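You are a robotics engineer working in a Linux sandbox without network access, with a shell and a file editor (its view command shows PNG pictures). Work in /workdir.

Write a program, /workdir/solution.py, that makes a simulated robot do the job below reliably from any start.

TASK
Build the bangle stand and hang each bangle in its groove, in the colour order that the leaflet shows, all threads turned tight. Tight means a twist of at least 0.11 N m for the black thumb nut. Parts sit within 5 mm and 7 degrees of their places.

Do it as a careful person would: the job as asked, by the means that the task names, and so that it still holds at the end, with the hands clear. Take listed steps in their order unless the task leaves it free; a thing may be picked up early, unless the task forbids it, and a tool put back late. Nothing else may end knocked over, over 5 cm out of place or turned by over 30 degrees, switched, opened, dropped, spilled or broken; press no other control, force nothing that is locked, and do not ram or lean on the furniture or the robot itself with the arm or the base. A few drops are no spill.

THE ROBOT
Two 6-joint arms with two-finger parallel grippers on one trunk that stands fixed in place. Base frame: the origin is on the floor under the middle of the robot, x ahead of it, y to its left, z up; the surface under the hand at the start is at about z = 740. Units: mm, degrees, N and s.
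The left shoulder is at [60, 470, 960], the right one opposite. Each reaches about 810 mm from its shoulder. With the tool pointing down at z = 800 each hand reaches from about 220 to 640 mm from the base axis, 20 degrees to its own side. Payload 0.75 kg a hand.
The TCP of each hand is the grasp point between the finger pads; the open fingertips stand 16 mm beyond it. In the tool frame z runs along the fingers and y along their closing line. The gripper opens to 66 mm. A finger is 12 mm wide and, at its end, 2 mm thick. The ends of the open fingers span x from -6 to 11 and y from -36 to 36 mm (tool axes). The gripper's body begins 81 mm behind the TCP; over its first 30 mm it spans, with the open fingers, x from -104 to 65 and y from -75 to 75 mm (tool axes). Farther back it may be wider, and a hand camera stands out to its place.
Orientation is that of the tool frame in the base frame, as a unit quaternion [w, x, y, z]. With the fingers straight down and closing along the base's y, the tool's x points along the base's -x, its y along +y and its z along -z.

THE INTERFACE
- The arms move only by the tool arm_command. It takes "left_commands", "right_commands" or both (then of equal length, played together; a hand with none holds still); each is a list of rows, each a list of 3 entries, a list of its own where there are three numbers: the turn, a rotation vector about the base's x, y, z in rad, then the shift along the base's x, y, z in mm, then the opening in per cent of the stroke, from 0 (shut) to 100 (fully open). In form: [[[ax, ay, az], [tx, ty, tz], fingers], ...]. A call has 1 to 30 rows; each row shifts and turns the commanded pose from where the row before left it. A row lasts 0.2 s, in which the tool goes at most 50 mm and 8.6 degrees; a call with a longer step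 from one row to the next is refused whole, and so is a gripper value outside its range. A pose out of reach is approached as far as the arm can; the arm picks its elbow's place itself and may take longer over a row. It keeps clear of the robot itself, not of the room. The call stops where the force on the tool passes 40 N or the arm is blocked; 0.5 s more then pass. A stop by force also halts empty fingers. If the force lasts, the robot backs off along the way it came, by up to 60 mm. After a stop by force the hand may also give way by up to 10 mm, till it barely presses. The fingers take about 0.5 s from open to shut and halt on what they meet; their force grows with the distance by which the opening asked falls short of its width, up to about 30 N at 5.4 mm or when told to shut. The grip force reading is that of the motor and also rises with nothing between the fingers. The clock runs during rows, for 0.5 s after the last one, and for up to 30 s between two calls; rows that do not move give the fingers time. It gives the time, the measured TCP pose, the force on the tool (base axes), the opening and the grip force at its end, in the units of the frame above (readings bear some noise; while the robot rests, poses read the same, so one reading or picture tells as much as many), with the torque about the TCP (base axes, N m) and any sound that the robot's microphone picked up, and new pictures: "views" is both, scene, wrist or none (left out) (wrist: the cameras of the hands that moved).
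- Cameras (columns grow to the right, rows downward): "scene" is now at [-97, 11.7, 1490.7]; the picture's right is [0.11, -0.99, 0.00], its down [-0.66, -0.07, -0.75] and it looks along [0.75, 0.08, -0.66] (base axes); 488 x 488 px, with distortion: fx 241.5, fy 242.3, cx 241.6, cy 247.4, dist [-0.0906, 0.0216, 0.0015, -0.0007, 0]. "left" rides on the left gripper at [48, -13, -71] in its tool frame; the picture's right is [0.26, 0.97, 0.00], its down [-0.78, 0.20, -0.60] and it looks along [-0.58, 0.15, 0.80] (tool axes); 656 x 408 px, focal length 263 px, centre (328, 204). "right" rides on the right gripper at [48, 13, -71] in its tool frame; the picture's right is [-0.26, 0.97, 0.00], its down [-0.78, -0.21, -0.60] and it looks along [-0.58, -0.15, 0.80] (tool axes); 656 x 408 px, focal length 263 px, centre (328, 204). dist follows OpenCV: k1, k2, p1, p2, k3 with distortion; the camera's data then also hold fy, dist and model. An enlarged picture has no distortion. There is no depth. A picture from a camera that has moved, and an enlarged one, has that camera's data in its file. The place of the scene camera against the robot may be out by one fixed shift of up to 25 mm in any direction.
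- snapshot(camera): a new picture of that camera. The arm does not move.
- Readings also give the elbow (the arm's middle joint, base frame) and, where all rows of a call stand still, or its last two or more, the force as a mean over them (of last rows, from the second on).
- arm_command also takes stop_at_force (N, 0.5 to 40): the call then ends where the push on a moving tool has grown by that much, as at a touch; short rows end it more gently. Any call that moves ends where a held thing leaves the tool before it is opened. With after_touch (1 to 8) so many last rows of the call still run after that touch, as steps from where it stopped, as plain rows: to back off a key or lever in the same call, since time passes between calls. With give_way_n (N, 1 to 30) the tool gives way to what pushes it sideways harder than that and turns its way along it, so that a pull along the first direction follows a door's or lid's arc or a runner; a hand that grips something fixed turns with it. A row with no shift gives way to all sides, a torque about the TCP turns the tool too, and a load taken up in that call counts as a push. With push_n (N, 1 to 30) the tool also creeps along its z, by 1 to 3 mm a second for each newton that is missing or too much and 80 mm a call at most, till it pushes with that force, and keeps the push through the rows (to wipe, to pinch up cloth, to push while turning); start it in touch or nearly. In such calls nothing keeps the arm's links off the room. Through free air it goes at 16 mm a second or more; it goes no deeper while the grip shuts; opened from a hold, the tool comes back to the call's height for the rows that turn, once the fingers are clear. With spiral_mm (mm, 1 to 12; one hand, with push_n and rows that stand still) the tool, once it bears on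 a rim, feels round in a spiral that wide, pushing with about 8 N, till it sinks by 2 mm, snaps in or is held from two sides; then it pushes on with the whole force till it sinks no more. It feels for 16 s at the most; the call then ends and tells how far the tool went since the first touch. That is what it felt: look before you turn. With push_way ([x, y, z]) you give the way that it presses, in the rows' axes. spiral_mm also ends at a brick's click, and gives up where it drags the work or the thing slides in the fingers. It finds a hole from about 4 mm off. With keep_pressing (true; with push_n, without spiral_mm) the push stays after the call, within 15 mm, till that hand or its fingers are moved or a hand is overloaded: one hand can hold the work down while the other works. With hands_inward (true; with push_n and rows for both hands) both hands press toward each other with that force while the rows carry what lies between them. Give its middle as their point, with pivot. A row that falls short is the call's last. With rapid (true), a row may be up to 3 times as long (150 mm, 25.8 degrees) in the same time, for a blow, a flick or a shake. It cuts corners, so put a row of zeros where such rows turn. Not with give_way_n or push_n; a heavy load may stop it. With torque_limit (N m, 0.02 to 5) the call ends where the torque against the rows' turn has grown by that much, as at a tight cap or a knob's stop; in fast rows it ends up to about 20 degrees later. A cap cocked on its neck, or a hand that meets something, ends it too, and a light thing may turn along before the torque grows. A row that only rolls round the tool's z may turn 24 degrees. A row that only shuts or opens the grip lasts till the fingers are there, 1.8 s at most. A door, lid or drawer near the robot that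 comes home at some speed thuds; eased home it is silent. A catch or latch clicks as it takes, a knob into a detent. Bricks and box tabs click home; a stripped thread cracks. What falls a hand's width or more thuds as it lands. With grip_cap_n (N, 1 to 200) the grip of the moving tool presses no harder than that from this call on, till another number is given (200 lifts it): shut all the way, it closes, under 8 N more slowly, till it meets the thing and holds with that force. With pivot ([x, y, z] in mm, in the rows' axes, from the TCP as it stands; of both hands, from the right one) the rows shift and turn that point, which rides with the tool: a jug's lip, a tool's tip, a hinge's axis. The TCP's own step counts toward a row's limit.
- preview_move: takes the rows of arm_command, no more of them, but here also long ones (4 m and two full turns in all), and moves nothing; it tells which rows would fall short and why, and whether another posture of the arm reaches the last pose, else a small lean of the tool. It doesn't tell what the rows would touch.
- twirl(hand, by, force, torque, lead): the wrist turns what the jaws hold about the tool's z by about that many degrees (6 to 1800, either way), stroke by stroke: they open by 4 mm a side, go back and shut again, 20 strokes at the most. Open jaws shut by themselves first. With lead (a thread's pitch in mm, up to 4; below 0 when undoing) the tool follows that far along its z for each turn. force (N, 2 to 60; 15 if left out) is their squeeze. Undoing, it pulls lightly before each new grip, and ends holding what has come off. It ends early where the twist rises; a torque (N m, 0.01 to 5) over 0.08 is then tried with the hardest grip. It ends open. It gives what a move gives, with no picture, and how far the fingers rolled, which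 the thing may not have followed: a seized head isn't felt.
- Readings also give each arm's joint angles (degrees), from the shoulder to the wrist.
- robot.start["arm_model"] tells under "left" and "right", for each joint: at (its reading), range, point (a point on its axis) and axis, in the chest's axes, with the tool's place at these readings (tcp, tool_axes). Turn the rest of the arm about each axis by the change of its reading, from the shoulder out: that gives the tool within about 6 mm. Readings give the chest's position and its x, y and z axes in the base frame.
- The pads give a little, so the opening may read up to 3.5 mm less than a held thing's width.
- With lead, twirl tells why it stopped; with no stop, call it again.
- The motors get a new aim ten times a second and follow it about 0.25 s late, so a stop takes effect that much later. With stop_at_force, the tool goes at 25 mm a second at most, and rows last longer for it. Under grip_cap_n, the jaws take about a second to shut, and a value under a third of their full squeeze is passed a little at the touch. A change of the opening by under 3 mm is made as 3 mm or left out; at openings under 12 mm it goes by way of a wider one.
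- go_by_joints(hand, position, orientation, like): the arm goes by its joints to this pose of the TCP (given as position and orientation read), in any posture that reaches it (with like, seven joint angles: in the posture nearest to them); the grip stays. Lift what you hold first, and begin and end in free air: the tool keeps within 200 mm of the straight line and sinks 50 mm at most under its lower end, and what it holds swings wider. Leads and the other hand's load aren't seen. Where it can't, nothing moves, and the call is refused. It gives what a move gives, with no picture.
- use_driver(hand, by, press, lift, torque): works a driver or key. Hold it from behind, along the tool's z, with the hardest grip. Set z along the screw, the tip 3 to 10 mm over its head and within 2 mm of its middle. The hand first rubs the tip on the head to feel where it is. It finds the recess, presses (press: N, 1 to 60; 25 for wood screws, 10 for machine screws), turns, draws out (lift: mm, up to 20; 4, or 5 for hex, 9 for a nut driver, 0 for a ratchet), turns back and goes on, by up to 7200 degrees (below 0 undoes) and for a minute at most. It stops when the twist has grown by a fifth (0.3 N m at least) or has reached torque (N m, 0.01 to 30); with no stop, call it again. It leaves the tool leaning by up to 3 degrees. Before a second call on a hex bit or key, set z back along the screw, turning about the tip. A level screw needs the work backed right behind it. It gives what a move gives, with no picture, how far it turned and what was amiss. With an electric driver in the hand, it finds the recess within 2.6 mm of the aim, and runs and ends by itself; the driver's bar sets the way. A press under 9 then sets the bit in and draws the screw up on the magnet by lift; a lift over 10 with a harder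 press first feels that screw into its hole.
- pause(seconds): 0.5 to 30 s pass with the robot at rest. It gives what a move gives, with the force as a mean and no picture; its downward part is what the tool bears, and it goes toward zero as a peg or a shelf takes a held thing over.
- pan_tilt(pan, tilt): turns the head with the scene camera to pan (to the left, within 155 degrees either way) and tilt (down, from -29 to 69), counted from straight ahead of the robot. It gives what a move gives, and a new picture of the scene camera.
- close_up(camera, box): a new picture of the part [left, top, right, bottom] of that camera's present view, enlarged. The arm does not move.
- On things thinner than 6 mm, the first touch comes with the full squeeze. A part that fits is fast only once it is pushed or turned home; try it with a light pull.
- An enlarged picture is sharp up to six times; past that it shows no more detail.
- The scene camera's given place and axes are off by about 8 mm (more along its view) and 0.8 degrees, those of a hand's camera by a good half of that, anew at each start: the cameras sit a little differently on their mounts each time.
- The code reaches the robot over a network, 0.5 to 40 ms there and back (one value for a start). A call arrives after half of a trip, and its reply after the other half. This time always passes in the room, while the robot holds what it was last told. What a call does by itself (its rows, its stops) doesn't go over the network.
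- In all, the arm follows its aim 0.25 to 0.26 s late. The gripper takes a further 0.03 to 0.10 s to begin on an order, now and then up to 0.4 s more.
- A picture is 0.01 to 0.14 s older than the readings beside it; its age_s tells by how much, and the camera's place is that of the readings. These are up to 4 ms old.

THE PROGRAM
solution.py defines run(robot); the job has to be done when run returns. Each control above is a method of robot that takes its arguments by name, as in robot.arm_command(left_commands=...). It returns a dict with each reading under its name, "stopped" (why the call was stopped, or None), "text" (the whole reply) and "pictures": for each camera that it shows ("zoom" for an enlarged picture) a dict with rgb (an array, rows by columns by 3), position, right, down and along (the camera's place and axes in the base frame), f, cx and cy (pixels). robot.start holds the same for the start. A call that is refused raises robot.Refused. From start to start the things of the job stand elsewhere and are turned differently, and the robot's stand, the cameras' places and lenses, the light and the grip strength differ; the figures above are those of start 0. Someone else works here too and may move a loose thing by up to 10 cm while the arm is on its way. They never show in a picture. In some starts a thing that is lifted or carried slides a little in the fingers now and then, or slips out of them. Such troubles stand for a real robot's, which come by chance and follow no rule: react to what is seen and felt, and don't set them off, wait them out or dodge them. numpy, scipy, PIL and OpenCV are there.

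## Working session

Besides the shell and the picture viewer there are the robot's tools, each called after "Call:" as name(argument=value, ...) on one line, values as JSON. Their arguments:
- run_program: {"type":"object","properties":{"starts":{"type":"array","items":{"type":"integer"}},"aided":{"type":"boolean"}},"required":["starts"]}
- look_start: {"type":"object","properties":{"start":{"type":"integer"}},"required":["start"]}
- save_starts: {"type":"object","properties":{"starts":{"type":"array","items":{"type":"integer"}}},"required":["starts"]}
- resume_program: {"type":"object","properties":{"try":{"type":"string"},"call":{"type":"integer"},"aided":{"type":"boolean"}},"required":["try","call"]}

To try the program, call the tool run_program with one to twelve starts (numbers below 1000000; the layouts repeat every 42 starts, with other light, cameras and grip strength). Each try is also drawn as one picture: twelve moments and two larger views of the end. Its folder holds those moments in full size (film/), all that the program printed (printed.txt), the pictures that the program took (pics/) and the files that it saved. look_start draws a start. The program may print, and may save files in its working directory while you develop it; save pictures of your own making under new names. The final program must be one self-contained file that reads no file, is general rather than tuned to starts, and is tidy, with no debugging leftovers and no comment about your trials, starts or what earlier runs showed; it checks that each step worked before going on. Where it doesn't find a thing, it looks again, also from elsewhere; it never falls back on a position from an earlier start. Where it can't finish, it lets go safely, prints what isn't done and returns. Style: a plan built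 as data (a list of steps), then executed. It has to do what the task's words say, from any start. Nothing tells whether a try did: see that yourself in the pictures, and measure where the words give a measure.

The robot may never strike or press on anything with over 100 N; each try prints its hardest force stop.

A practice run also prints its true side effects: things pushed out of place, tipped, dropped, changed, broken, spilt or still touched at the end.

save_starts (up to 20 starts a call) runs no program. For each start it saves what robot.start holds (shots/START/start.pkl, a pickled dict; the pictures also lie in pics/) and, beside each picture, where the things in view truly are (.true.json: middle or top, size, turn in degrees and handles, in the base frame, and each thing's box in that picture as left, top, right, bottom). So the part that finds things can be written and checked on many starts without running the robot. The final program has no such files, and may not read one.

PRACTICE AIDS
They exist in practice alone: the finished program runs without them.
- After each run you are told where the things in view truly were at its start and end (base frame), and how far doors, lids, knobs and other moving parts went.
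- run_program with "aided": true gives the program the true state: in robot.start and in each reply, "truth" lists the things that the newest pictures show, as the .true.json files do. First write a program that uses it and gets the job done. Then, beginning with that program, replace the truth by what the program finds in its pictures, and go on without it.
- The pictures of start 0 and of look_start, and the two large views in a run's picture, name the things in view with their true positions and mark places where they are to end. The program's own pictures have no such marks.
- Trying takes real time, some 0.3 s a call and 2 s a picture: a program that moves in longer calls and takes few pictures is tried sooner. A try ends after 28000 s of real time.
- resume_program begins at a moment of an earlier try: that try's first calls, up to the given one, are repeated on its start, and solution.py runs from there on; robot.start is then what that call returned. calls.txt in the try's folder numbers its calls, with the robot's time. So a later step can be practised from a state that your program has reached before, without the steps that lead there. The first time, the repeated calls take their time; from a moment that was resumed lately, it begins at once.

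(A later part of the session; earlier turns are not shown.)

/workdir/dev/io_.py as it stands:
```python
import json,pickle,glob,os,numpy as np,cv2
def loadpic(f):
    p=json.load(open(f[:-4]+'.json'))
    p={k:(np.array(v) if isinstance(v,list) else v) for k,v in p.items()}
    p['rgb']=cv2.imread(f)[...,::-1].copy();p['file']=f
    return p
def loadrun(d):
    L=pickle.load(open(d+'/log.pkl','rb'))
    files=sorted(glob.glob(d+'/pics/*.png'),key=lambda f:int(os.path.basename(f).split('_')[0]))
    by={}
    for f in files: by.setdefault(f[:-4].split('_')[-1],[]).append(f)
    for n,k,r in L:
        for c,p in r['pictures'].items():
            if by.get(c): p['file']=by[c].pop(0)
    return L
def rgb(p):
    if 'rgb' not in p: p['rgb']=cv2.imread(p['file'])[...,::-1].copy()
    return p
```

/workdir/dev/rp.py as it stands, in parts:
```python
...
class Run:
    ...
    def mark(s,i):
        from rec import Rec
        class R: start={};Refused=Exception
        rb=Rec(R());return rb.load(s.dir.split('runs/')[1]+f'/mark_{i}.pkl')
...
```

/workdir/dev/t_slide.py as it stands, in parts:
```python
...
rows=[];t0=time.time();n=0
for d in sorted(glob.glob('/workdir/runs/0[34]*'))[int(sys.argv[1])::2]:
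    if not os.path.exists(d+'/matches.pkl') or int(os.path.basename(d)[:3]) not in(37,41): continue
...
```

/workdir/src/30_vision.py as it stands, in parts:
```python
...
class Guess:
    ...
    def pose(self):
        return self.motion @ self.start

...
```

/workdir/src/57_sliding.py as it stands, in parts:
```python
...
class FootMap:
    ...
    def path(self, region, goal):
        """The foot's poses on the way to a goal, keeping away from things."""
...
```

View /tmp/m.jpg

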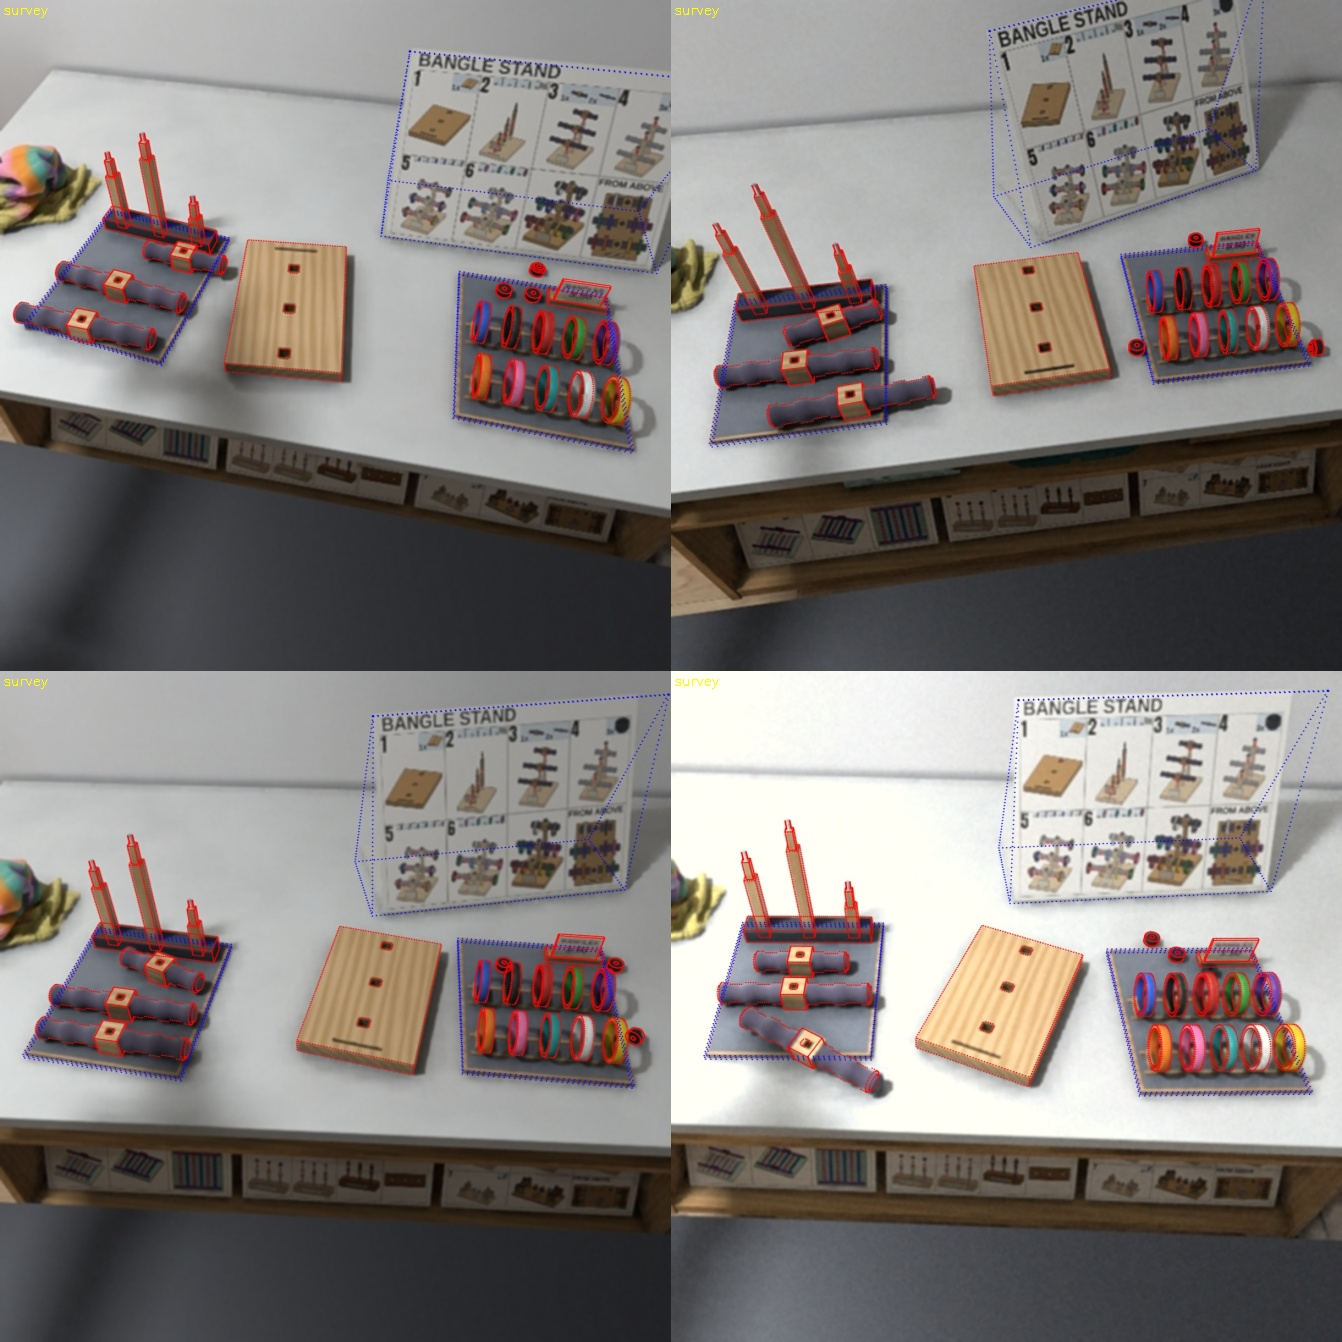

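```bash
cd /workdir/dev; grep -n "^HAND\|^SHOULDER\|JOINT_RANGE =\|UPPER\|FOREARM" ../src/20_kinematics.py | head; ls /workdir/shots | wc -l; cat > t_a.py <<'E'
from rp import *
import glob,os
out=[]
for d in sorted(glob.glob('/workdir/runs/0[34]*')):
    n=os.path.basename(d)
    if not os.path.exists(d+'/mark_2.pkl') or int(n[:3])<35: continue
    try:
        R=Run.__new__(Run);R.dir=d;b=R.mark(5 if os.path.exists(d+'/mark_5.pkl') else 2)
    except Exception as e: print(n,e);continue
    tray=[p for s,p in b.fixtures if s is TRAY][1];s=int(n.split('start')[1])
    print(s%42,n[:3],'tray',(tray[:2,3]-b.arms[1].error[6:8]).round(),'leaf',round(put(inv(tray),b.fixtures[-1][1][:3,3])[0]),[(*put(inv(tray),p.pose[:3,3])[:2].round().astype(int).tolist(),'USD'[int(round(1-p.pose[2,2]))]) if p.pose is not None else None for p in b.parts if p.name=='nut'])
E
/tmp/py t_a.py | sort -n
```

```text
4:SHOULDER = {"left": np.array([60.0, 470.0, 960.0]), "right": np.array([60.0, -470.0, 960.0])}
5:ELBOW, FOREARM, HAND = np.array([59.6, 0.0, 300.0]), 300.0, 199.7
6:JOINT_RANGE = rad([[-173, 173], [-100, 68], [19, 165], [-173, 173], [8, 122], [-173, 173]])
53:    cosine = (wrist @ wrist - upper ** 2 - FOREARM ** 2) / (2 * upper * FOREARM)
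59:                - np.arctan2(FOREARM * np.sin(bend), upper + FOREARM * cosine))
46
1 042 tray [ 458. -268.] leaf 179 [(40, 119, 'U'), (98, 49, 'U'), (69, -122, 'U')]
3 042 tray [ 483. -221.] leaf 198 [(164, -11, 'D'), (97, 3, 'U'), (97, 45, 'U')]
5 042 tray [ 446. -240.] leaf 231 [(-9, -151, 'U'), (123, 11, 'U'), (71, 45, 'U')]
6 042 tray [ 601. -315.] leaf 250 [(145, -13, 'U'), (-107, -128, 'S'), (-68, 123, 'U')]
8 041 tray [ 483. -214.] leaf 241 [(-21, -131, 'U'), (129, 87, 'U'), (75, 101, 'U')]
10 042 tray [ 494. -357.] leaf 256 [(143, -10, 'S'), (96, 45, 'U'), (96, 87, 'U')]
11 042 tray [ 559. -251.] leaf 236 [(-49, -126, 'S'), (94, -125, 'U'), (69, 45, 'U')]
13 041 tray [ 458. -255.] leaf 215 [(150, -34, 'S'), (113, 58, 'U'), (121, 120, 'S')]
15 042 tray [ 573. -316.] leaf 218 [(93, 48, 'U'), (101, 106, 'U'), (66, -62, 'U')]
18 041 tray [ 397. -358.] leaf 226 [(74, 91, 'U'), (122, 82, 'U'), (72, -130, 'U')]
21 041 tray [ 484. -206.] leaf 231 [(149, 29, 'S'), (162, -97, 'U'), (79, 21, 'U')]
22 041 tray [ 550. -252.] leaf 200 [(143, 50, 'S'), (142, -34, 'S'), (67, 3, 'U')]
23 041 tray [ 446. -327.] leaf 213 [(83, 45, 'U'), (55, 122, 'S'), (132, 124, 'S')]
24 041 tray [ 492. -329.] leaf 251 [(147, 85, 'S'), (163, 145, 'U'), (82, 29, 'U')]
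27 042 tray [ 531. -295.] leaf 260 [(151, 39, 'U'), (108, 12, 'U'), (83, 498, 'S')]
32 037 tray [ 401. -263.] leaf 192 [(129, 119, 'U'), (97, 3, 'U'), (70, 99, 'U')]
33 037 tray [ 480. -280.] leaf 252 [(86, 8, 'U'), (96, 46, 'U'), (-89, 119, 'S')]
34 037 tray [ 490. -280.] leaf 211 [(152, 60, 'U'), (68, -105, 'U'), (66, -62, 'U')]
35 037 tray [ 547. -210.] leaf 195 [(145, 30, 'U'), (72, 77, 'U'), (141, -117, 'U')]
36 037 tray [ 533. -361.] leaf 245 [(162, 27, 'U'), (102, 101, 'U'), (67, -108, 'U')]
37 037 tray [ 480. -235.] leaf 243 [(145, 91, 'S'), (95, 89, 'U'), (67, -55, 'U')]
38 037 tray [ 457. -308.] leaf 247 [(149, 22, 'S'), (86, 108, 'U'), (148, -99, 'U')]
39 037 tray [ 398. -235.] leaf 285 [(185, 5, 'U'), (123, 88, 'U'), (142, -95, 'U')]
41 041 tray [ 425. -189.] leaf 256 [(142, 7, 'S'), (117, -137, 'U'), (83, 99, 'U')]
```

```bash
cd /workdir; wc -l src/*.py; cat src/40_parts.py
```

```text
   133 src/10_geometry.py
    64 src/20_kinematics.py
   201 src/25_solids.py
   357 src/30_vision.py
   237 src/40_parts.py
   311 src/50_robot.py
   162 src/55_planning.py
   148 src/57_sliding.py
   331 src/60_bench.py
   549 src/70_skills.py
    53 src/80_plan.py
  2546 total


# ------------------------------------------------------------------- parts

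TABLE, TRAY_FLOOR, FOOT_TOP, WALL_Y = 740.0, 748.0, 764.0, -610.0
FINGERTIP, PAD_X = 16.0, 2.7


def hsv(colour):
    return np.moveaxis(cv2.cvtColor(colour.astype(np.float32), cv2.COLOR_RGB2HSV), -1, 0)


def paint(hue, width, least, most=1.01, darkest=30):
    """The test for a colour: its hue within a width, and its saturation within bounds."""
    def material(colour):
        own, saturation, value = hsv(colour)
        return (np.abs(wrap(own - hue)) < width) & (saturation > least) & (saturation < most) & (value > darkest)
    return material


def is_black(colour):
    return colour.max(-1) < 80


def is_dark(colour):
    return colour.max(-1) < 125


def is_white(colour):
    return (colour.min(-1) > 100) & (colour.min(-1) > 0.9 * colour.max(-1))


def is_steel(colour):
    return colour[..., 0] - colour[..., 2] < 0.14 * colour.max(-1)


is_wood, is_velvet = paint(31, 17, 0.22, 0.68), paint(262, 26, 0.09, 0.32)
is_cream = paint(45, 32, 0.04, 0.26, 75)
BANGLE_PAINT = {"red": paint(1, 11, 0.45), "orange": paint(24, 11, 0.66), "yellow": paint(49, 11, 0.62),
                "green": paint(115, 28, 0.33), "teal": paint(179, 20, 0.33), "blue": paint(224, 18, 0.38),
                "purple": paint(275, 22, 0.35), "pink": paint(333, 15, 0.25), "white": is_white, "black": is_black}


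def finger(side, width, reach):
    """The last stretch of a finger, in the tool's frame."""
    inner = side * width / 2
    return Block((-2.35 - 0.32 * reach, 7.75 + 0.2 * reach, inner + side * 0.083 * reach,
                  inner + side * (1.6 + 0.435 * reach), FINGERTIP - reach),
                 (-2.35, 7.75, inner, inner + side * 1.6, FINGERTIP), reach / 16, open_ends=[0])


@lru_cache(maxsize=None)
def fingers(width):
    roots = [Block((-24, 28, side * (width / 2 + 4), side * (width / 2 + 28), -81),
                   (-18, 25, side * (width / 2 + 3), side * (width / 2 + 22), -24)) for side in (-1, 1)]
    return Shape(Skin([finger(side, width, 56) for side in (-1, 1)] + roots, is_black))


# The rest of a hand: the fingers' rail, the wrist, the motor and the camera.
PALM = {hand: Shape(Skin([box(36, 152, -88, -62), box(68, 50, -200, -85, x=-4), box(71, 44, -128, -86, x=-70.5),
                          box(51, 28, -86, -60, x=40.5, y=13 * side)], is_black)) for hand, side in SIDE.items()}
ARM_LINK = Shape(Skin([Tube(32, -20, 300, step=8)], is_black))

HAND_POINTS = {hand: np.vstack([palm.points[::8], fingers(66).corners]) for hand, palm in PALM.items()}
DECK = np.array([187.0, 842.0])     # the x and z of the edge of the robot's own deck, as the motors read them

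# Fixtures. A tray's frame is the middle of its floor, x away from the robot.
TRAY_HALF = np.array([130.5, 110.5])
TRAY = Shape(hull=[box(*2 * TRAY_HALF, -8, 0)])
POST_HOLDER = Shape(Skin([box(32, 190, 0, 24, x=102)], is_black))
POST_SLOTS = [shift(102, y, 2) for y in (-68, 0, 68)]
FULL_HOLDER = Shape(*POST_HOLDER.skins, Skin([box(16, 16, 24, 58, x=102, y=y, open_ends=[1]) for y in (-68, 0, 68)],
                                             is_wood, WOOD_HUE))
RACK = Shape(hull=[box(40, 200, 0, 16, x=x) for x in (11, -81)])
RACK_SLOTS = [shift(x, y, 29) for x in (11, -81) for y in range(-84, 85, 42)]
SIGN_HOLDER = Shape(Skin([box(22, 82, 0, 12, x=102, y=-62)], is_wood, WOOD_HUE))
SIGN_SLOTS = [shift(102, -62, 2)]
LEAFLET = Shape(hull=[Block((0, 150, -220, 220, 0), (76, 78, -220, 220, 297))])

# The foot's frame: the middle of its top face, x from the sign's slot toward the tall post's hole.
HOLE_X = {"short": -64.0, "middling": 16.0, "tall": 96.0}
SLOT_X, HOLE_DEPTH, SLOT_DEPTH = -105.0, 18.0, 9.0
FOOT_HALF = np.array([120.0, 80.0])
FOOT_LIPS = np.vstack([hole_lips([x, 0, -1.2], 16.4) for x in HOLE_X.values()])
FOOT = Shape(Skin([box(*2 * FOOT_HALF, -21, 0, 4.0)], is_wood, WOOD_HUE, lambda eye: FOOT_LIPS))

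POST_LENGTH = {"short": 102.0, "middling": 152.0, "tall": 202.0}
TENON, STUD, HUB, THREAD = 30.0, 14.0, 32.0, 6.0
ROLL_HALF = {"long": 105.0, "short": 67.0}
INNER, OUTER = 43.0, 81.0
HUB_LIPS = np.vstack([hole_lips([0, 0, side * 14.8], 10.4, 2.0) for side in (1, -1)])
BANGLE_RADIUS, BANGLE_BORE, GROOVE_RADIUS = 29.75, 25.0, 12.5

# What there is to know of a kind of part. lift is how far it has to rise out of its holder. gates are the heights
# over its place at which it enters something, and stop is the one at which pushing ends. flip turns it into the
# other pose that looks most like its own. A round part has an axis.
Kind = namedtuple("Kind", "shape grasps symmetries rests lift gates stop flip axis", defaults=((), 0.0, None, None))

# A grasp: the tool's pose in the part's frame once it is held, what the gripper then reads, how wide it opens
# around the part, and a lean that the tool may have while taking it.
Grasp = namedtuple("Grasp", "cost pose width opening lean", defaults=(IDENTITY,))


def pinch(point, yaw, tilt, depth):
    """The tool's pose whose fingertips reach this deep past a point."""
    return tool_pose(point, yaw, tilt) @ shift(-PAD_X, 0, depth - FINGERTIP)


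def rest(height, period, step, **turns):
    return shift(z=height) @ turned(**turns), np.arange(0, period, step)


def post_kind(length):
    """The frame is the middle of the lower end. Above the shoulder come the tenon and the stud.

    Grasps from which the hand's camera sees it end on cost more.
    """
    shoulder = length - STUD - TENON
    shape = Shape(Skin([box(16, 16, 0, shoulder), box(10, 10, shoulder, shoulder + TENON - 1.2, 2.0)], is_wood, WOOD_HUE),
                  Skin([Tube(3, length - STUD, length - 0.8, step=1.0, rims=())], is_steel, -WOOD_HUE))
    grasps = [Grasp(1.5 * (10 <= tilt <= 30), pinch([0, 0, shoulder - 10], 0, tilt, 5), 15.0, 30)
              for tilt in range(-70, 71, 10)]
    grasps += [Grasp(4, pinch([0, 0, height], 0, side * tilt, 2), 15.0, 26)
               for height in (shoulder - 10, shoulder / 2) for side in (-1, 1) for tilt in range(50, 131, 10)]
    return Kind(shape, grasps, [turned(z=yaw) for yaw in range(0, 360, 90)],
                [rest(0, 90, 15), rest(8, 360, 5, x=90)], 40, [HOLE_DEPTH])


def roll_kind(half):
    """The frame is the middle of the hub, y along the roll and z along the hub's hole."""
    bounds = [HUB / 2] + [y + side * 10.5 for y in (INNER, OUTER) if y < half for side in (-1, 1)] + [half - 3.5, half]
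    radii = [15, GROOVE_RADIUS] * (len(bounds) // 2 - 1) + [15, 11]
    velvet = [Tube(radius, *sorted([side * start, side * end]), axis=1, rims=[side] * (end > half - 4))
              for radius, start, end in zip(radii, bounds, bounds[1:]) for side in (-1, 1)]
    hub = box(HUB, HUB, -HUB / 2, HUB / 2, 2.0)
    shape = Shape(Skin([hub], is_wood, WOOD_HUE, lambda eye: HUB_LIPS[HUB_LIPS[:, 2] * unit(eye)[2] > 6]),
                  Skin(velvet, is_velvet, rim=paint(305, 68, 0.05, 0.3, 15)), hull=[hub, Tube(15, -half, half, axis=1)])
    grasps = [Grasp(cost, pinch([0, 0, height], 90, tilt, 6), 31.2, opening)
              for tilt in range(-50, 51, 5) for cost, height, opening in ((0, 3, 46), (1.5, 10, 40))]
    grasps += [Grasp(6, turned(y=roll) @ pinch([0, y, 0], 90, tilt, 5), 29.0, 42)
               for y in (-25, 25) for roll in range(-90, 91, 15) for tilt in (-20, 0, 20)]
    return Kind(shape, grasps, [turned(y=over, z=yaw) for over in (0, 180) for yaw in (0, 180)],
                [rest(HUB / 2, 180, 5)], 55, [TENON + STUD, TENON], flip=turned(y=90))


def nut_kind():
    """The frame is the middle of the knurled head, z away from the collar."""
    out = Tube(3.1, 0, 1).spokes(1.2)
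    mouths = [edge_rows(3.1 * out + z * EZ, np.cross(EZ, out), -out, LIP) for z in (5, -9)]
    shape = Shape(Skin([Tube(10.8, -5, 5, step=1.5), Tube(7.5, -9, -5, step=1.5)], is_black, DARK_HUE,
                       lambda eye: mouths[int(eye[2] < 0)][:len(out) * (abs(unit(eye)[2]) > 0.4)]))
    grasps = [Grasp(cost, pinch([0, 0, height], 0, tilt, 4), 20.4, opening)
              for tilt in range(-140, 141, 5) for cost, height, opening in ((0, 0, 33), (1.5, 2, 28), (4, 5, 28))]
    faces = [shift(z=-2) @ turned(x=x) @ pinch([0, 0, 0], 0, 0, 3) for x in (-90, 90)]
    grasps += [Grasp(4 + back / 2, pose @ shift(z=-back), 13.2, 25) for pose in faces for back in (0, 5)]
    grasps += [Grasp(6, pose, 13.2, 28, turn_about(PAD_X * EX, rad(lean) * EZ)) for pose in faces for lean in (-14, 14)]
    return Kind(shape, grasps, [turned(z=yaw) for yaw in range(0, 360, 8)],
                [rest(9, 1, 1), rest(10.8, 360, 15, x=90), rest(5, 1, 1, x=180)], 45, [STUD - 3], THREAD,
                shift(z=-2) @ turned(x=180) @ shift(z=2), EZ)


def sign_kind():
    """The frame is the middle of the lower edge, with the print toward -x."""
    grasps = [Grasp((lean / 8) ** 2, pinch([0, 0, 39], yaw, tilt, 5), 3.0, 22,
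                    turn_about([0, 0, FINGERTIP - 5], rad(lean) * EX))
              for yaw in (-90, 90) for tilt in range(-45, 46, 15) for lean in range(-24, 25, 4)]
    return Kind(Shape(Skin([box(4, 66, 0, 44, 2.0)], is_cream, stroke=2.5)), grasps, [IDENTITY],
                [rest(0, 180, 6), rest(2, 180, 6, y=90)], 30, [SLOT_DEPTH])


def bangle_kind(material):
    """The frame is the middle of the ring, y along its axis. It is held by its faces; lying flat, across or by its wall."""
    wall = (BANGLE_RADIUS + BANGLE_BORE) / 2
    grasps = [Grasp(0, pinch([0, 0, wall], 0, 0, 4.5), 11.2, 25)]
    grasps += [Grasp(cost, turned(x=90) @ pinch([0, y, 2], 0, tilt, 3), width, opening)
               for cost, y, width, opening in ((2, 0, 58.7, 66), (4, wall, 4.0, 18)) for tilt in range(-70, 71, 10)]
    ring = Tube(BANGLE_RADIUS, -6, 6, BANGLE_BORE, axis=1)
    return Kind(Shape(Skin([ring], material, DARK_HUE if material is is_black else None)), grasps,
                [turned(y=roll) @ turned(z=yaw) for roll in range(0, 360, 8) for yaw in (0, 180)],
                [rest(BANGLE_RADIUS, 180, 10), rest(6, 1, 1, x=90)], 45, axis=EY)


def foot_kind():
    """It is too heavy to carry about. It is slid, pinched between an end face and the nearest hole."""
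    grasps = [Grasp(cost + (tilt / 40) ** 2, pinch([x, 0, 0], yaw, tilt, 7 - abs(tilt) / 20), width, width + 13)
              for x, width, cost in ((-96.1, 46.8, 0), (112.1, 14.8, 0.5))
              for yaw in (-90, 90) for tilt in range(-30, 31, 15)]
    return Kind(FOOT, grasps, [IDENTITY], [], 0)


def likest(kind, pose, wanted):
    """Of the poses in which a part looks as it does in this one, the nearest to the one wanted."""
    pose = max((pose @ symmetry for symmetry in kind.symmetries), key=lambda twin: (twin * wanted)[:3, :3].sum())
    return pose if kind.axis is None else pose @ frame(rot(kind.axis * (kind.axis @ rotvec(inv(pose) @ wanted))))


KINDS = {"foot": foot_kind(), "sign": sign_kind(), "nut": nut_kind(),
         **{f"{size} post": post_kind(length) for size, length in POST_LENGTH.items()},
         **{f"{size} roll": roll_kind(half) for size, half in ROLL_HALF.items()},
         **{f"{colour} bangle": bangle_kind(material) for colour, material in BANGLE_PAINT.items()}}

# The leaflet. Each tier has a post, a roll, and bangles in the grooves from the viewer's left to right.
GROOVES = (OUTER, INNER, -INNER, -OUTER)
TIERS = {"low": ("short", "long", ("red", "orange", "yellow", "green")),
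         "middle": ("middling", "long", ("teal", "blue", "purple", "pink")),
         "top": ("tall", "short", (None, "white", "black", None))}

# A place takes a kind of part, at an offset from the part in another place.
Place = namedtuple("Place", "part parent offset")
PLACES = {
    "sign": Place("sign", "foot", shift(SLOT_X, 0, -SLOT_DEPTH)),
    **{f"{post} post": Place(f"{post} post", "foot", shift(HOLE_X[post], 0, -HOLE_DEPTH))
       for post, _, _ in TIERS.values()},
    **{f"{tier} roll": Place(f"{roll} roll", f"{post} post", shift(z=POST_LENGTH[post] - STUD - TENON + HUB / 2))
       for tier, (post, roll, _) in TIERS.items()},
    **{f"{tier} nut": Place("nut", f"{tier} roll", shift(z=TENON + STUD - HUB / 2 - 1)) for tier in reversed(TIERS)},
    **{f"{colour} bangle": Place(f"{colour} bangle", f"{tier} roll", shift(0, y, GROOVE_RADIUS - BANGLE_BORE))
       for distance in (INNER, OUTER) for tier, (_, _, colours) in TIERS.items()
       for colour, y in zip(colours, GROOVES) if colour and abs(y) == distance},
}
HOVER = 20.0     # how far a part waits before the place where it goes in or on


def on_foot(name):
    """The pose of a place in the foot's frame."""
    return IDENTITY if name == "foot" else on_foot(PLACES[name].parent) @ PLACES[name].offset


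def way_in(name):
    """In a place's own frame, where the part's way ends while it is held, and where that way begins."""
    place = PLACES[name]
    kind = KINDS[place.part]
    if kind.gates:
        return kind.stop * EZ, (kind.gates[0] + HOVER) * EZ
    groove, end = place.offset[1, 3], KINDS[PLACES[place.parent].part].shape.corners[:, 1].max()
    centred = (BANGLE_BORE - GROOVE_RADIUS + 1.5) * EZ
    return centred, centred + (np.sign(groove) * (end + HOVER + 2) - groove) * EY
```

```bash
cd /workdir; cat src/55_planning.py src/20_kinematics.py
```

```text
# ---------------------------------------------------------------- planning

ROOMY = 45.0             # a gap that needs no further thought
LONGEST_REACH = 602.0    # from the shoulder to the wrist
STANDOFF = 45.0          # how far the tool stays back along its fingers before and after a grasp
PARK = {"left": tool_pose([290, 440, 1060]), "right": tool_pose([290, -430, 1060])}


class Space:
    """What an arm has to keep clear of: things as (shape, pose) pairs, the table and the side wall."""

    def __init__(self, things):
        self.points = np.vstack([put(pose, shape.points) for shape, pose in things]).T.copy()
        self.broad = [(shape, inv(pose)) for shape, pose in things if shape.radius > 130]

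    def gap(self, shape, pose, room=True):
        corners = put(pose, shape.corners)
        low, high = corners.min(0), corners.max(0)
        close = self.points.T[((self.points > low[:, None] - ROOMY) & (self.points < high[:, None] + ROOMY)).all(0)]
        gaps = [other.gap(put(back, corners)) for other, back in self.broad] + [low[2] - TABLE, low[1] - WALL_Y] * room
        return min([shape.gap(put(inv(pose), close)) if len(close) else ROOMY, ROOMY, *gaps])


def moving_bodies(arm, q):
    bodies = arm.bodies(q, max(arm.width, arm.opening))[:3]
    return bodies + ([(arm.load.shape, bodies[0][1] @ arm.held)] if arm.load else [])


def raised(arm, q, back, height):
    """The joints with the tool drawn back, and it and its load lifted to a height; nearer in, if that needs it."""
    tool = arm.links_at(q)[-1]
    lowest = min(put(pose, shape.corners)[:, 2].min() for shape, pose in moving_bodies(arm, q)) - back * tool[2, 2]
    tool = shift(z=max(0, height - lowest)) @ tool @ shift(z=-back)
    inward = unit((arm.shoulder - put(tool, -HAND * EZ)) * [1, 1, 0])
    options = (arm.joints_for(shift(*pull * inward) @ tool) for pull in range(0, 150, 10))
    return next((option for option in options if arm.allows(option)), q)


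def paced(arm, vias):
    """Joint angles for each row of a move through vias, gathering and losing speed at its ends."""
    fine = np.vstack([np.linspace(a, b, 10, endpoint=False) for a, b in zip(vias, vias[1:])] + [vias[-1]])
    poses = [links(arm.hand, q)[-1] for q in fine]
    rows = np.cumsum([0] + [max(np.divide(apart(a, b), (44, 7.6))) for a, b in zip(poses, poses[1:])])
    steps = np.arange(int(rows[-1]) + 3)
    speeds = np.minimum(1, np.minimum((steps + 1) / 2.5, (len(steps) - steps) / 4))
    return np.array([np.interp(np.cumsum(speeds) / speeds.sum() * rows[-1], rows, angles) for angles in fine.T]).T


def detours(arm):
    """Joint angles to pass through: none, those of the arm's parking place, then some all over its side of the table."""
    yield []
    yield [arm.joints_for(PARK[arm.hand])]
    for x, y, z in product((260, 400), (120, 300), (980, 1120)):
        point = np.array([x, y * SIDE[arm.hand], z])
        q = arm.joints_for(tool_pose(point, yaw_of(point - arm.shoulder), 20))
        if arm.allows(q):
            yield [q]


def route(space, arm, end, margin):
    """A path to some joint angles that keeps a margin from everything, or as much of it as its ends allow; or None."""
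    ends = [(np.array([space.gap(*body) for body in moving_bodies(arm, q)]), arm.links_at(q)[-1]) for q in (arm.q, end)]

    def shortfall(path, worst_allowed):
        worst, samples = 0.0, np.vstack([path, (path + np.vstack([arm.q, path[:-1]])) / 2])
        for q in samples[np.argsort(np.arange(len(samples)) % 5, kind="stable")]:
            if not arm.allows(q, -2):
                return np.inf
            bodies = moving_bodies(arm, q)
            needs = np.min([gaps - 2 + 0.2 * apart(bodies[0][1], pose)[0] for gaps, pose in ends], axis=0)
            worst = max(worst, (np.minimum(needs, margin) - [space.gap(*body) for body in bodies]).max())
            if worst >= worst_allowed:
                break
        return worst

    best = (0.6 * margin, None)
    for number, detour in enumerate(detours(arm)):
        for back, height in product((0, 60), (820, 880, 935, 985, 1040)):
            if best[0] <= 0 or number > 1 and best[1] is not None:
                return best[1]
            path = paced(arm, [arm.q, raised(arm, arm.q, back, height), *detour, raised(arm, end, back, height), end])
            best = min(best, (shortfall(path, best[0]), path), key=first)
    return best[1]


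def reach_cost(arm, wrists):
    reach = norm(wrists - arm.shoulder, axis=-1)
    return np.where(reach < LONGEST_REACH, (np.maximum(reach - 540, 0) / 32) ** 2, np.inf)


def strain(arm, tools, tilt=0.0):
    """A rough cost of tool poses: for a long reach, a slant other than the one wanted, and being like a failed one."""
    slant = deg(np.arccos(np.clip(-tools[..., 2, 2], -1, 1)))
    cost = reach_cost(arm, tools[..., :3, 3] - HAND * tools[..., :3, 2]) + ((slant - tilt) / 40) ** 2
    for pose in arm.failures:
        close = norm(tools[..., :3, 3] - pose[:3, 3], axis=-1) < 70
        cost += 1.5 * close * np.exp(3 * ((tools[..., :3, :3] * pose[:3, :3]).sum((-2, -1)) - 3))
    return cost


def tightness(space, arm, tools, opening):
    """The cost of passing through tool poses, for what comes near the arm; infinite if it cannot be done."""
    cost = 0.0
    for shape, enough in ((PALM[arm.hand], 20), (fingers(opening), 7)):
        gap = enough
        for tool in tools:
            gap = min(gap, space.gap(shape, tool))
            if gap < enough / 25:
                return np.inf
        cost += 0.8 * (enough / gap - 1)
    joints = [arm.joints_for(tool) for tool in tools[:3]]
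    if not all(arm.allows(q, 4) and space.gap(*arm.bodies(q)[2]) > 15 for q in joints):
        return np.inf
    if np.ptp(joints, axis=0).max() > rad(60):
        return np.inf
    return cost + 0.5 * (np.abs(joints)[:, [3, 5]].max() / rad(150)) ** 4


class Visit:
    """The ways in which an arm can hold a part at one pose, by grasp and symmetry.

    way is the shift that takes the part from there into free air.
    """

    def __init__(self, space, arm, pose, way, symmetries, grasps, taking=False, tilt=0.0):
        self.space, self.arm, self.way, self.symmetries, self.grasps = space, arm, way, symmetries, grasps
        holds = np.array([grasp.pose @ grasp.lean if taking else grasp.pose for grasp in grasps])
        self.tools = pose @ np.array(symmetries)[None] @ holds[:, None]
        self.cost = np.max([strain(arm, tools, tilt) for tools in
                            (self.tools, shift(*way) @ self.tools, self.tools @ shift(z=-STANDOFF))], axis=0)
        self.cost += np.array([grasp.cost * taking for grasp in grasps])[:, None]
        self.examined = np.zeros(self.cost.shape, bool)

    def examine(self, grasp, symmetry):
        tool = self.tools[grasp, symmetry]
        tools = [tool, shift(*self.way) @ tool, tool @ shift(z=-STANDOFF), tool @ shift(z=-STANDOFF / 2)]
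        tools += [shift(*share * self.way) @ tool for share in np.linspace(0, 1, int(norm(self.way) / 25) + 2)[1:-1]]
        self.cost[grasp, symmetry] += tightness(self.space, self.arm, tools, self.grasps[grasp].opening)
        self.examined[grasp, symmetry] = True


Choice = namedtuple("Choice", "cost arm grasp symmetries")
NO_CHOICE = Choice(np.inf, None, None, None)


def choose(*visits, effort=4000):
    """The cheapest grasp that serves all these visits of one arm, with the symmetry for each."""
    for count in range(effort + 1):
        surcharge = np.inf if count == effort else 0.015 * count
        costs = [visit.cost + np.where(visit.examined, 0, surcharge) for visit in visits]
        totals = sum(cost.min(1) for cost in costs)
        grasp = totals.argmin()
        if totals[grasp] == np.inf:
            return NO_CHOICE
        best = [(visit, cost[grasp].argmin()) for visit, cost in zip(visits, costs)]
        unknown = [(visit, index) for visit, index in best if not visit.examined[grasp, index]]
        if not unknown:
            return Choice(totals[grasp], visits[0].arm, visits[0].grasps[grasp],
                          [visit.symmetries[index] for visit, index in best])
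        unknown[0][0].examine(grasp, unknown[0][1])
# -------------------------------------------------------------- kinematics

SIDE = {"left": -1.0, "right": 1.0}
SHOULDER = {"left": np.array([60.0, 470.0, 960.0]), "right": np.array([60.0, -470.0, 960.0])}
ELBOW, FOREARM, HAND = np.array([59.6, 0.0, 300.0]), 300.0, 199.7
JOINT_RANGE = rad([[-173, 173], [-100, 68], [19, 165], [-173, 173], [8, 122], [-173, 173]])
LINK_MASSES = [(1, 0.8, [20, 0, 210]), (2, 0.32, [0, 0, 105]), (3, 0.41, [0, 0, 50]),
               (4, 0.12, [0, 0, 45]), (5, 0.75, [-8, 0, 0])]

# Errors of an arm: joint zeros, base shift, base tilt, link lengths, sag per N m, camera mount.
ERROR_SD = np.r_[rad([1.5, 1.5, 2, 3, 2, 3]), [15, 15, 8], rad([0.8, 0.8]), [4, 4, 2],
                 rad([0.05, 0.15, 0.3, 0.4, 0.2]), rad([0.4, 0.4, 0.4]), [3, 3, 5]]
NO_ERROR = np.zeros(len(ERROR_SD))


def links(hand, q, error=NO_ERROR):
    """The frames of the six joints and of the tool."""
    side = SIDE[hand]
    steps = [(2, side, [0, 0, 0]), (1, 1, [0, 0, 0]), (1, 1, ELBOW + error[11] * EZ),
             (2, side, [0, 0, 200 + error[12]]), (1, 1, [0, 0, 100]), (2, side, [0, 0, 104.7 + error[13]])]
    pose = frame(spin(0, error[9]) @ spin(1, error[10]), SHOULDER[hand] + error[6:9])
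    out = []
    for angle, (axis, sign, offset) in zip(q, steps):
        pose = pose @ frame(spin(axis, sign * angle), offset)
        out.append(pose)
    return out + [pose @ shift(z=95)]


def joint_axes(hand, frames):
    side = SIDE[hand]
    axes = [f[:3, i] * s for f, i, s in zip(frames, [2, 1, 1, 2, 1, 2], [side, 1, 1, side, 1, side])]
    return np.array(axes), np.array([f[:3, 3] for f in frames[:6]])


def gravity_torque(hand, q):
    frames = links(hand, q)
    axes, points = joint_axes(hand, frames)
    torque = np.zeros(6)
    for link, mass, centre in LINK_MASSES:
        arms = put(frames[link], centre) - points[:link + 1]
        torque[:link + 1] += (axes[:link + 1] * np.cross(arms, -9.81e-3 * mass * EZ)).sum(1)
    return torque


def true_links(hand, q, error):
    return links(hand, q + error[:6] + np.r_[0, error[14:19]] * gravity_torque(hand, q), error)


def solve_joints(hand, pose):
    """Joint angles, elbow up, for a tool pose as the motors read it; None if it is too far."""
    side, upper = SIDE[hand], norm(ELBOW)
    wrist = pose[:3, 3] - HAND * pose[:3, 2] - SHOULDER[hand]
    cosine = (wrist @ wrist - upper ** 2 - FOREARM ** 2) / (2 * upper * FOREARM)
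    if abs(cosine) >= 1:
        return None
    bend, kink = np.arccos(cosine), np.arctan2(ELBOW[0], ELBOW[2])
    waist = np.arctan2(wrist[1], wrist[0])
    shoulder = (np.arctan2(norm(wrist[:2]), wrist[2]) - kink
                - np.arctan2(FOREARM * np.sin(bend), upper + FOREARM * cosine))
    rest = (spin(2, waist) @ spin(1, shoulder + bend + kink)).T @ pose[:3, :3]
    return np.array([side * waist, shoulder, bend + kink, side * np.arctan2(rest[1, 2], rest[0, 2]),
                     np.arccos(np.clip(rest[2, 2], -1, 1)), side * np.arctan2(rest[2, 1], -rest[2, 0])])
```

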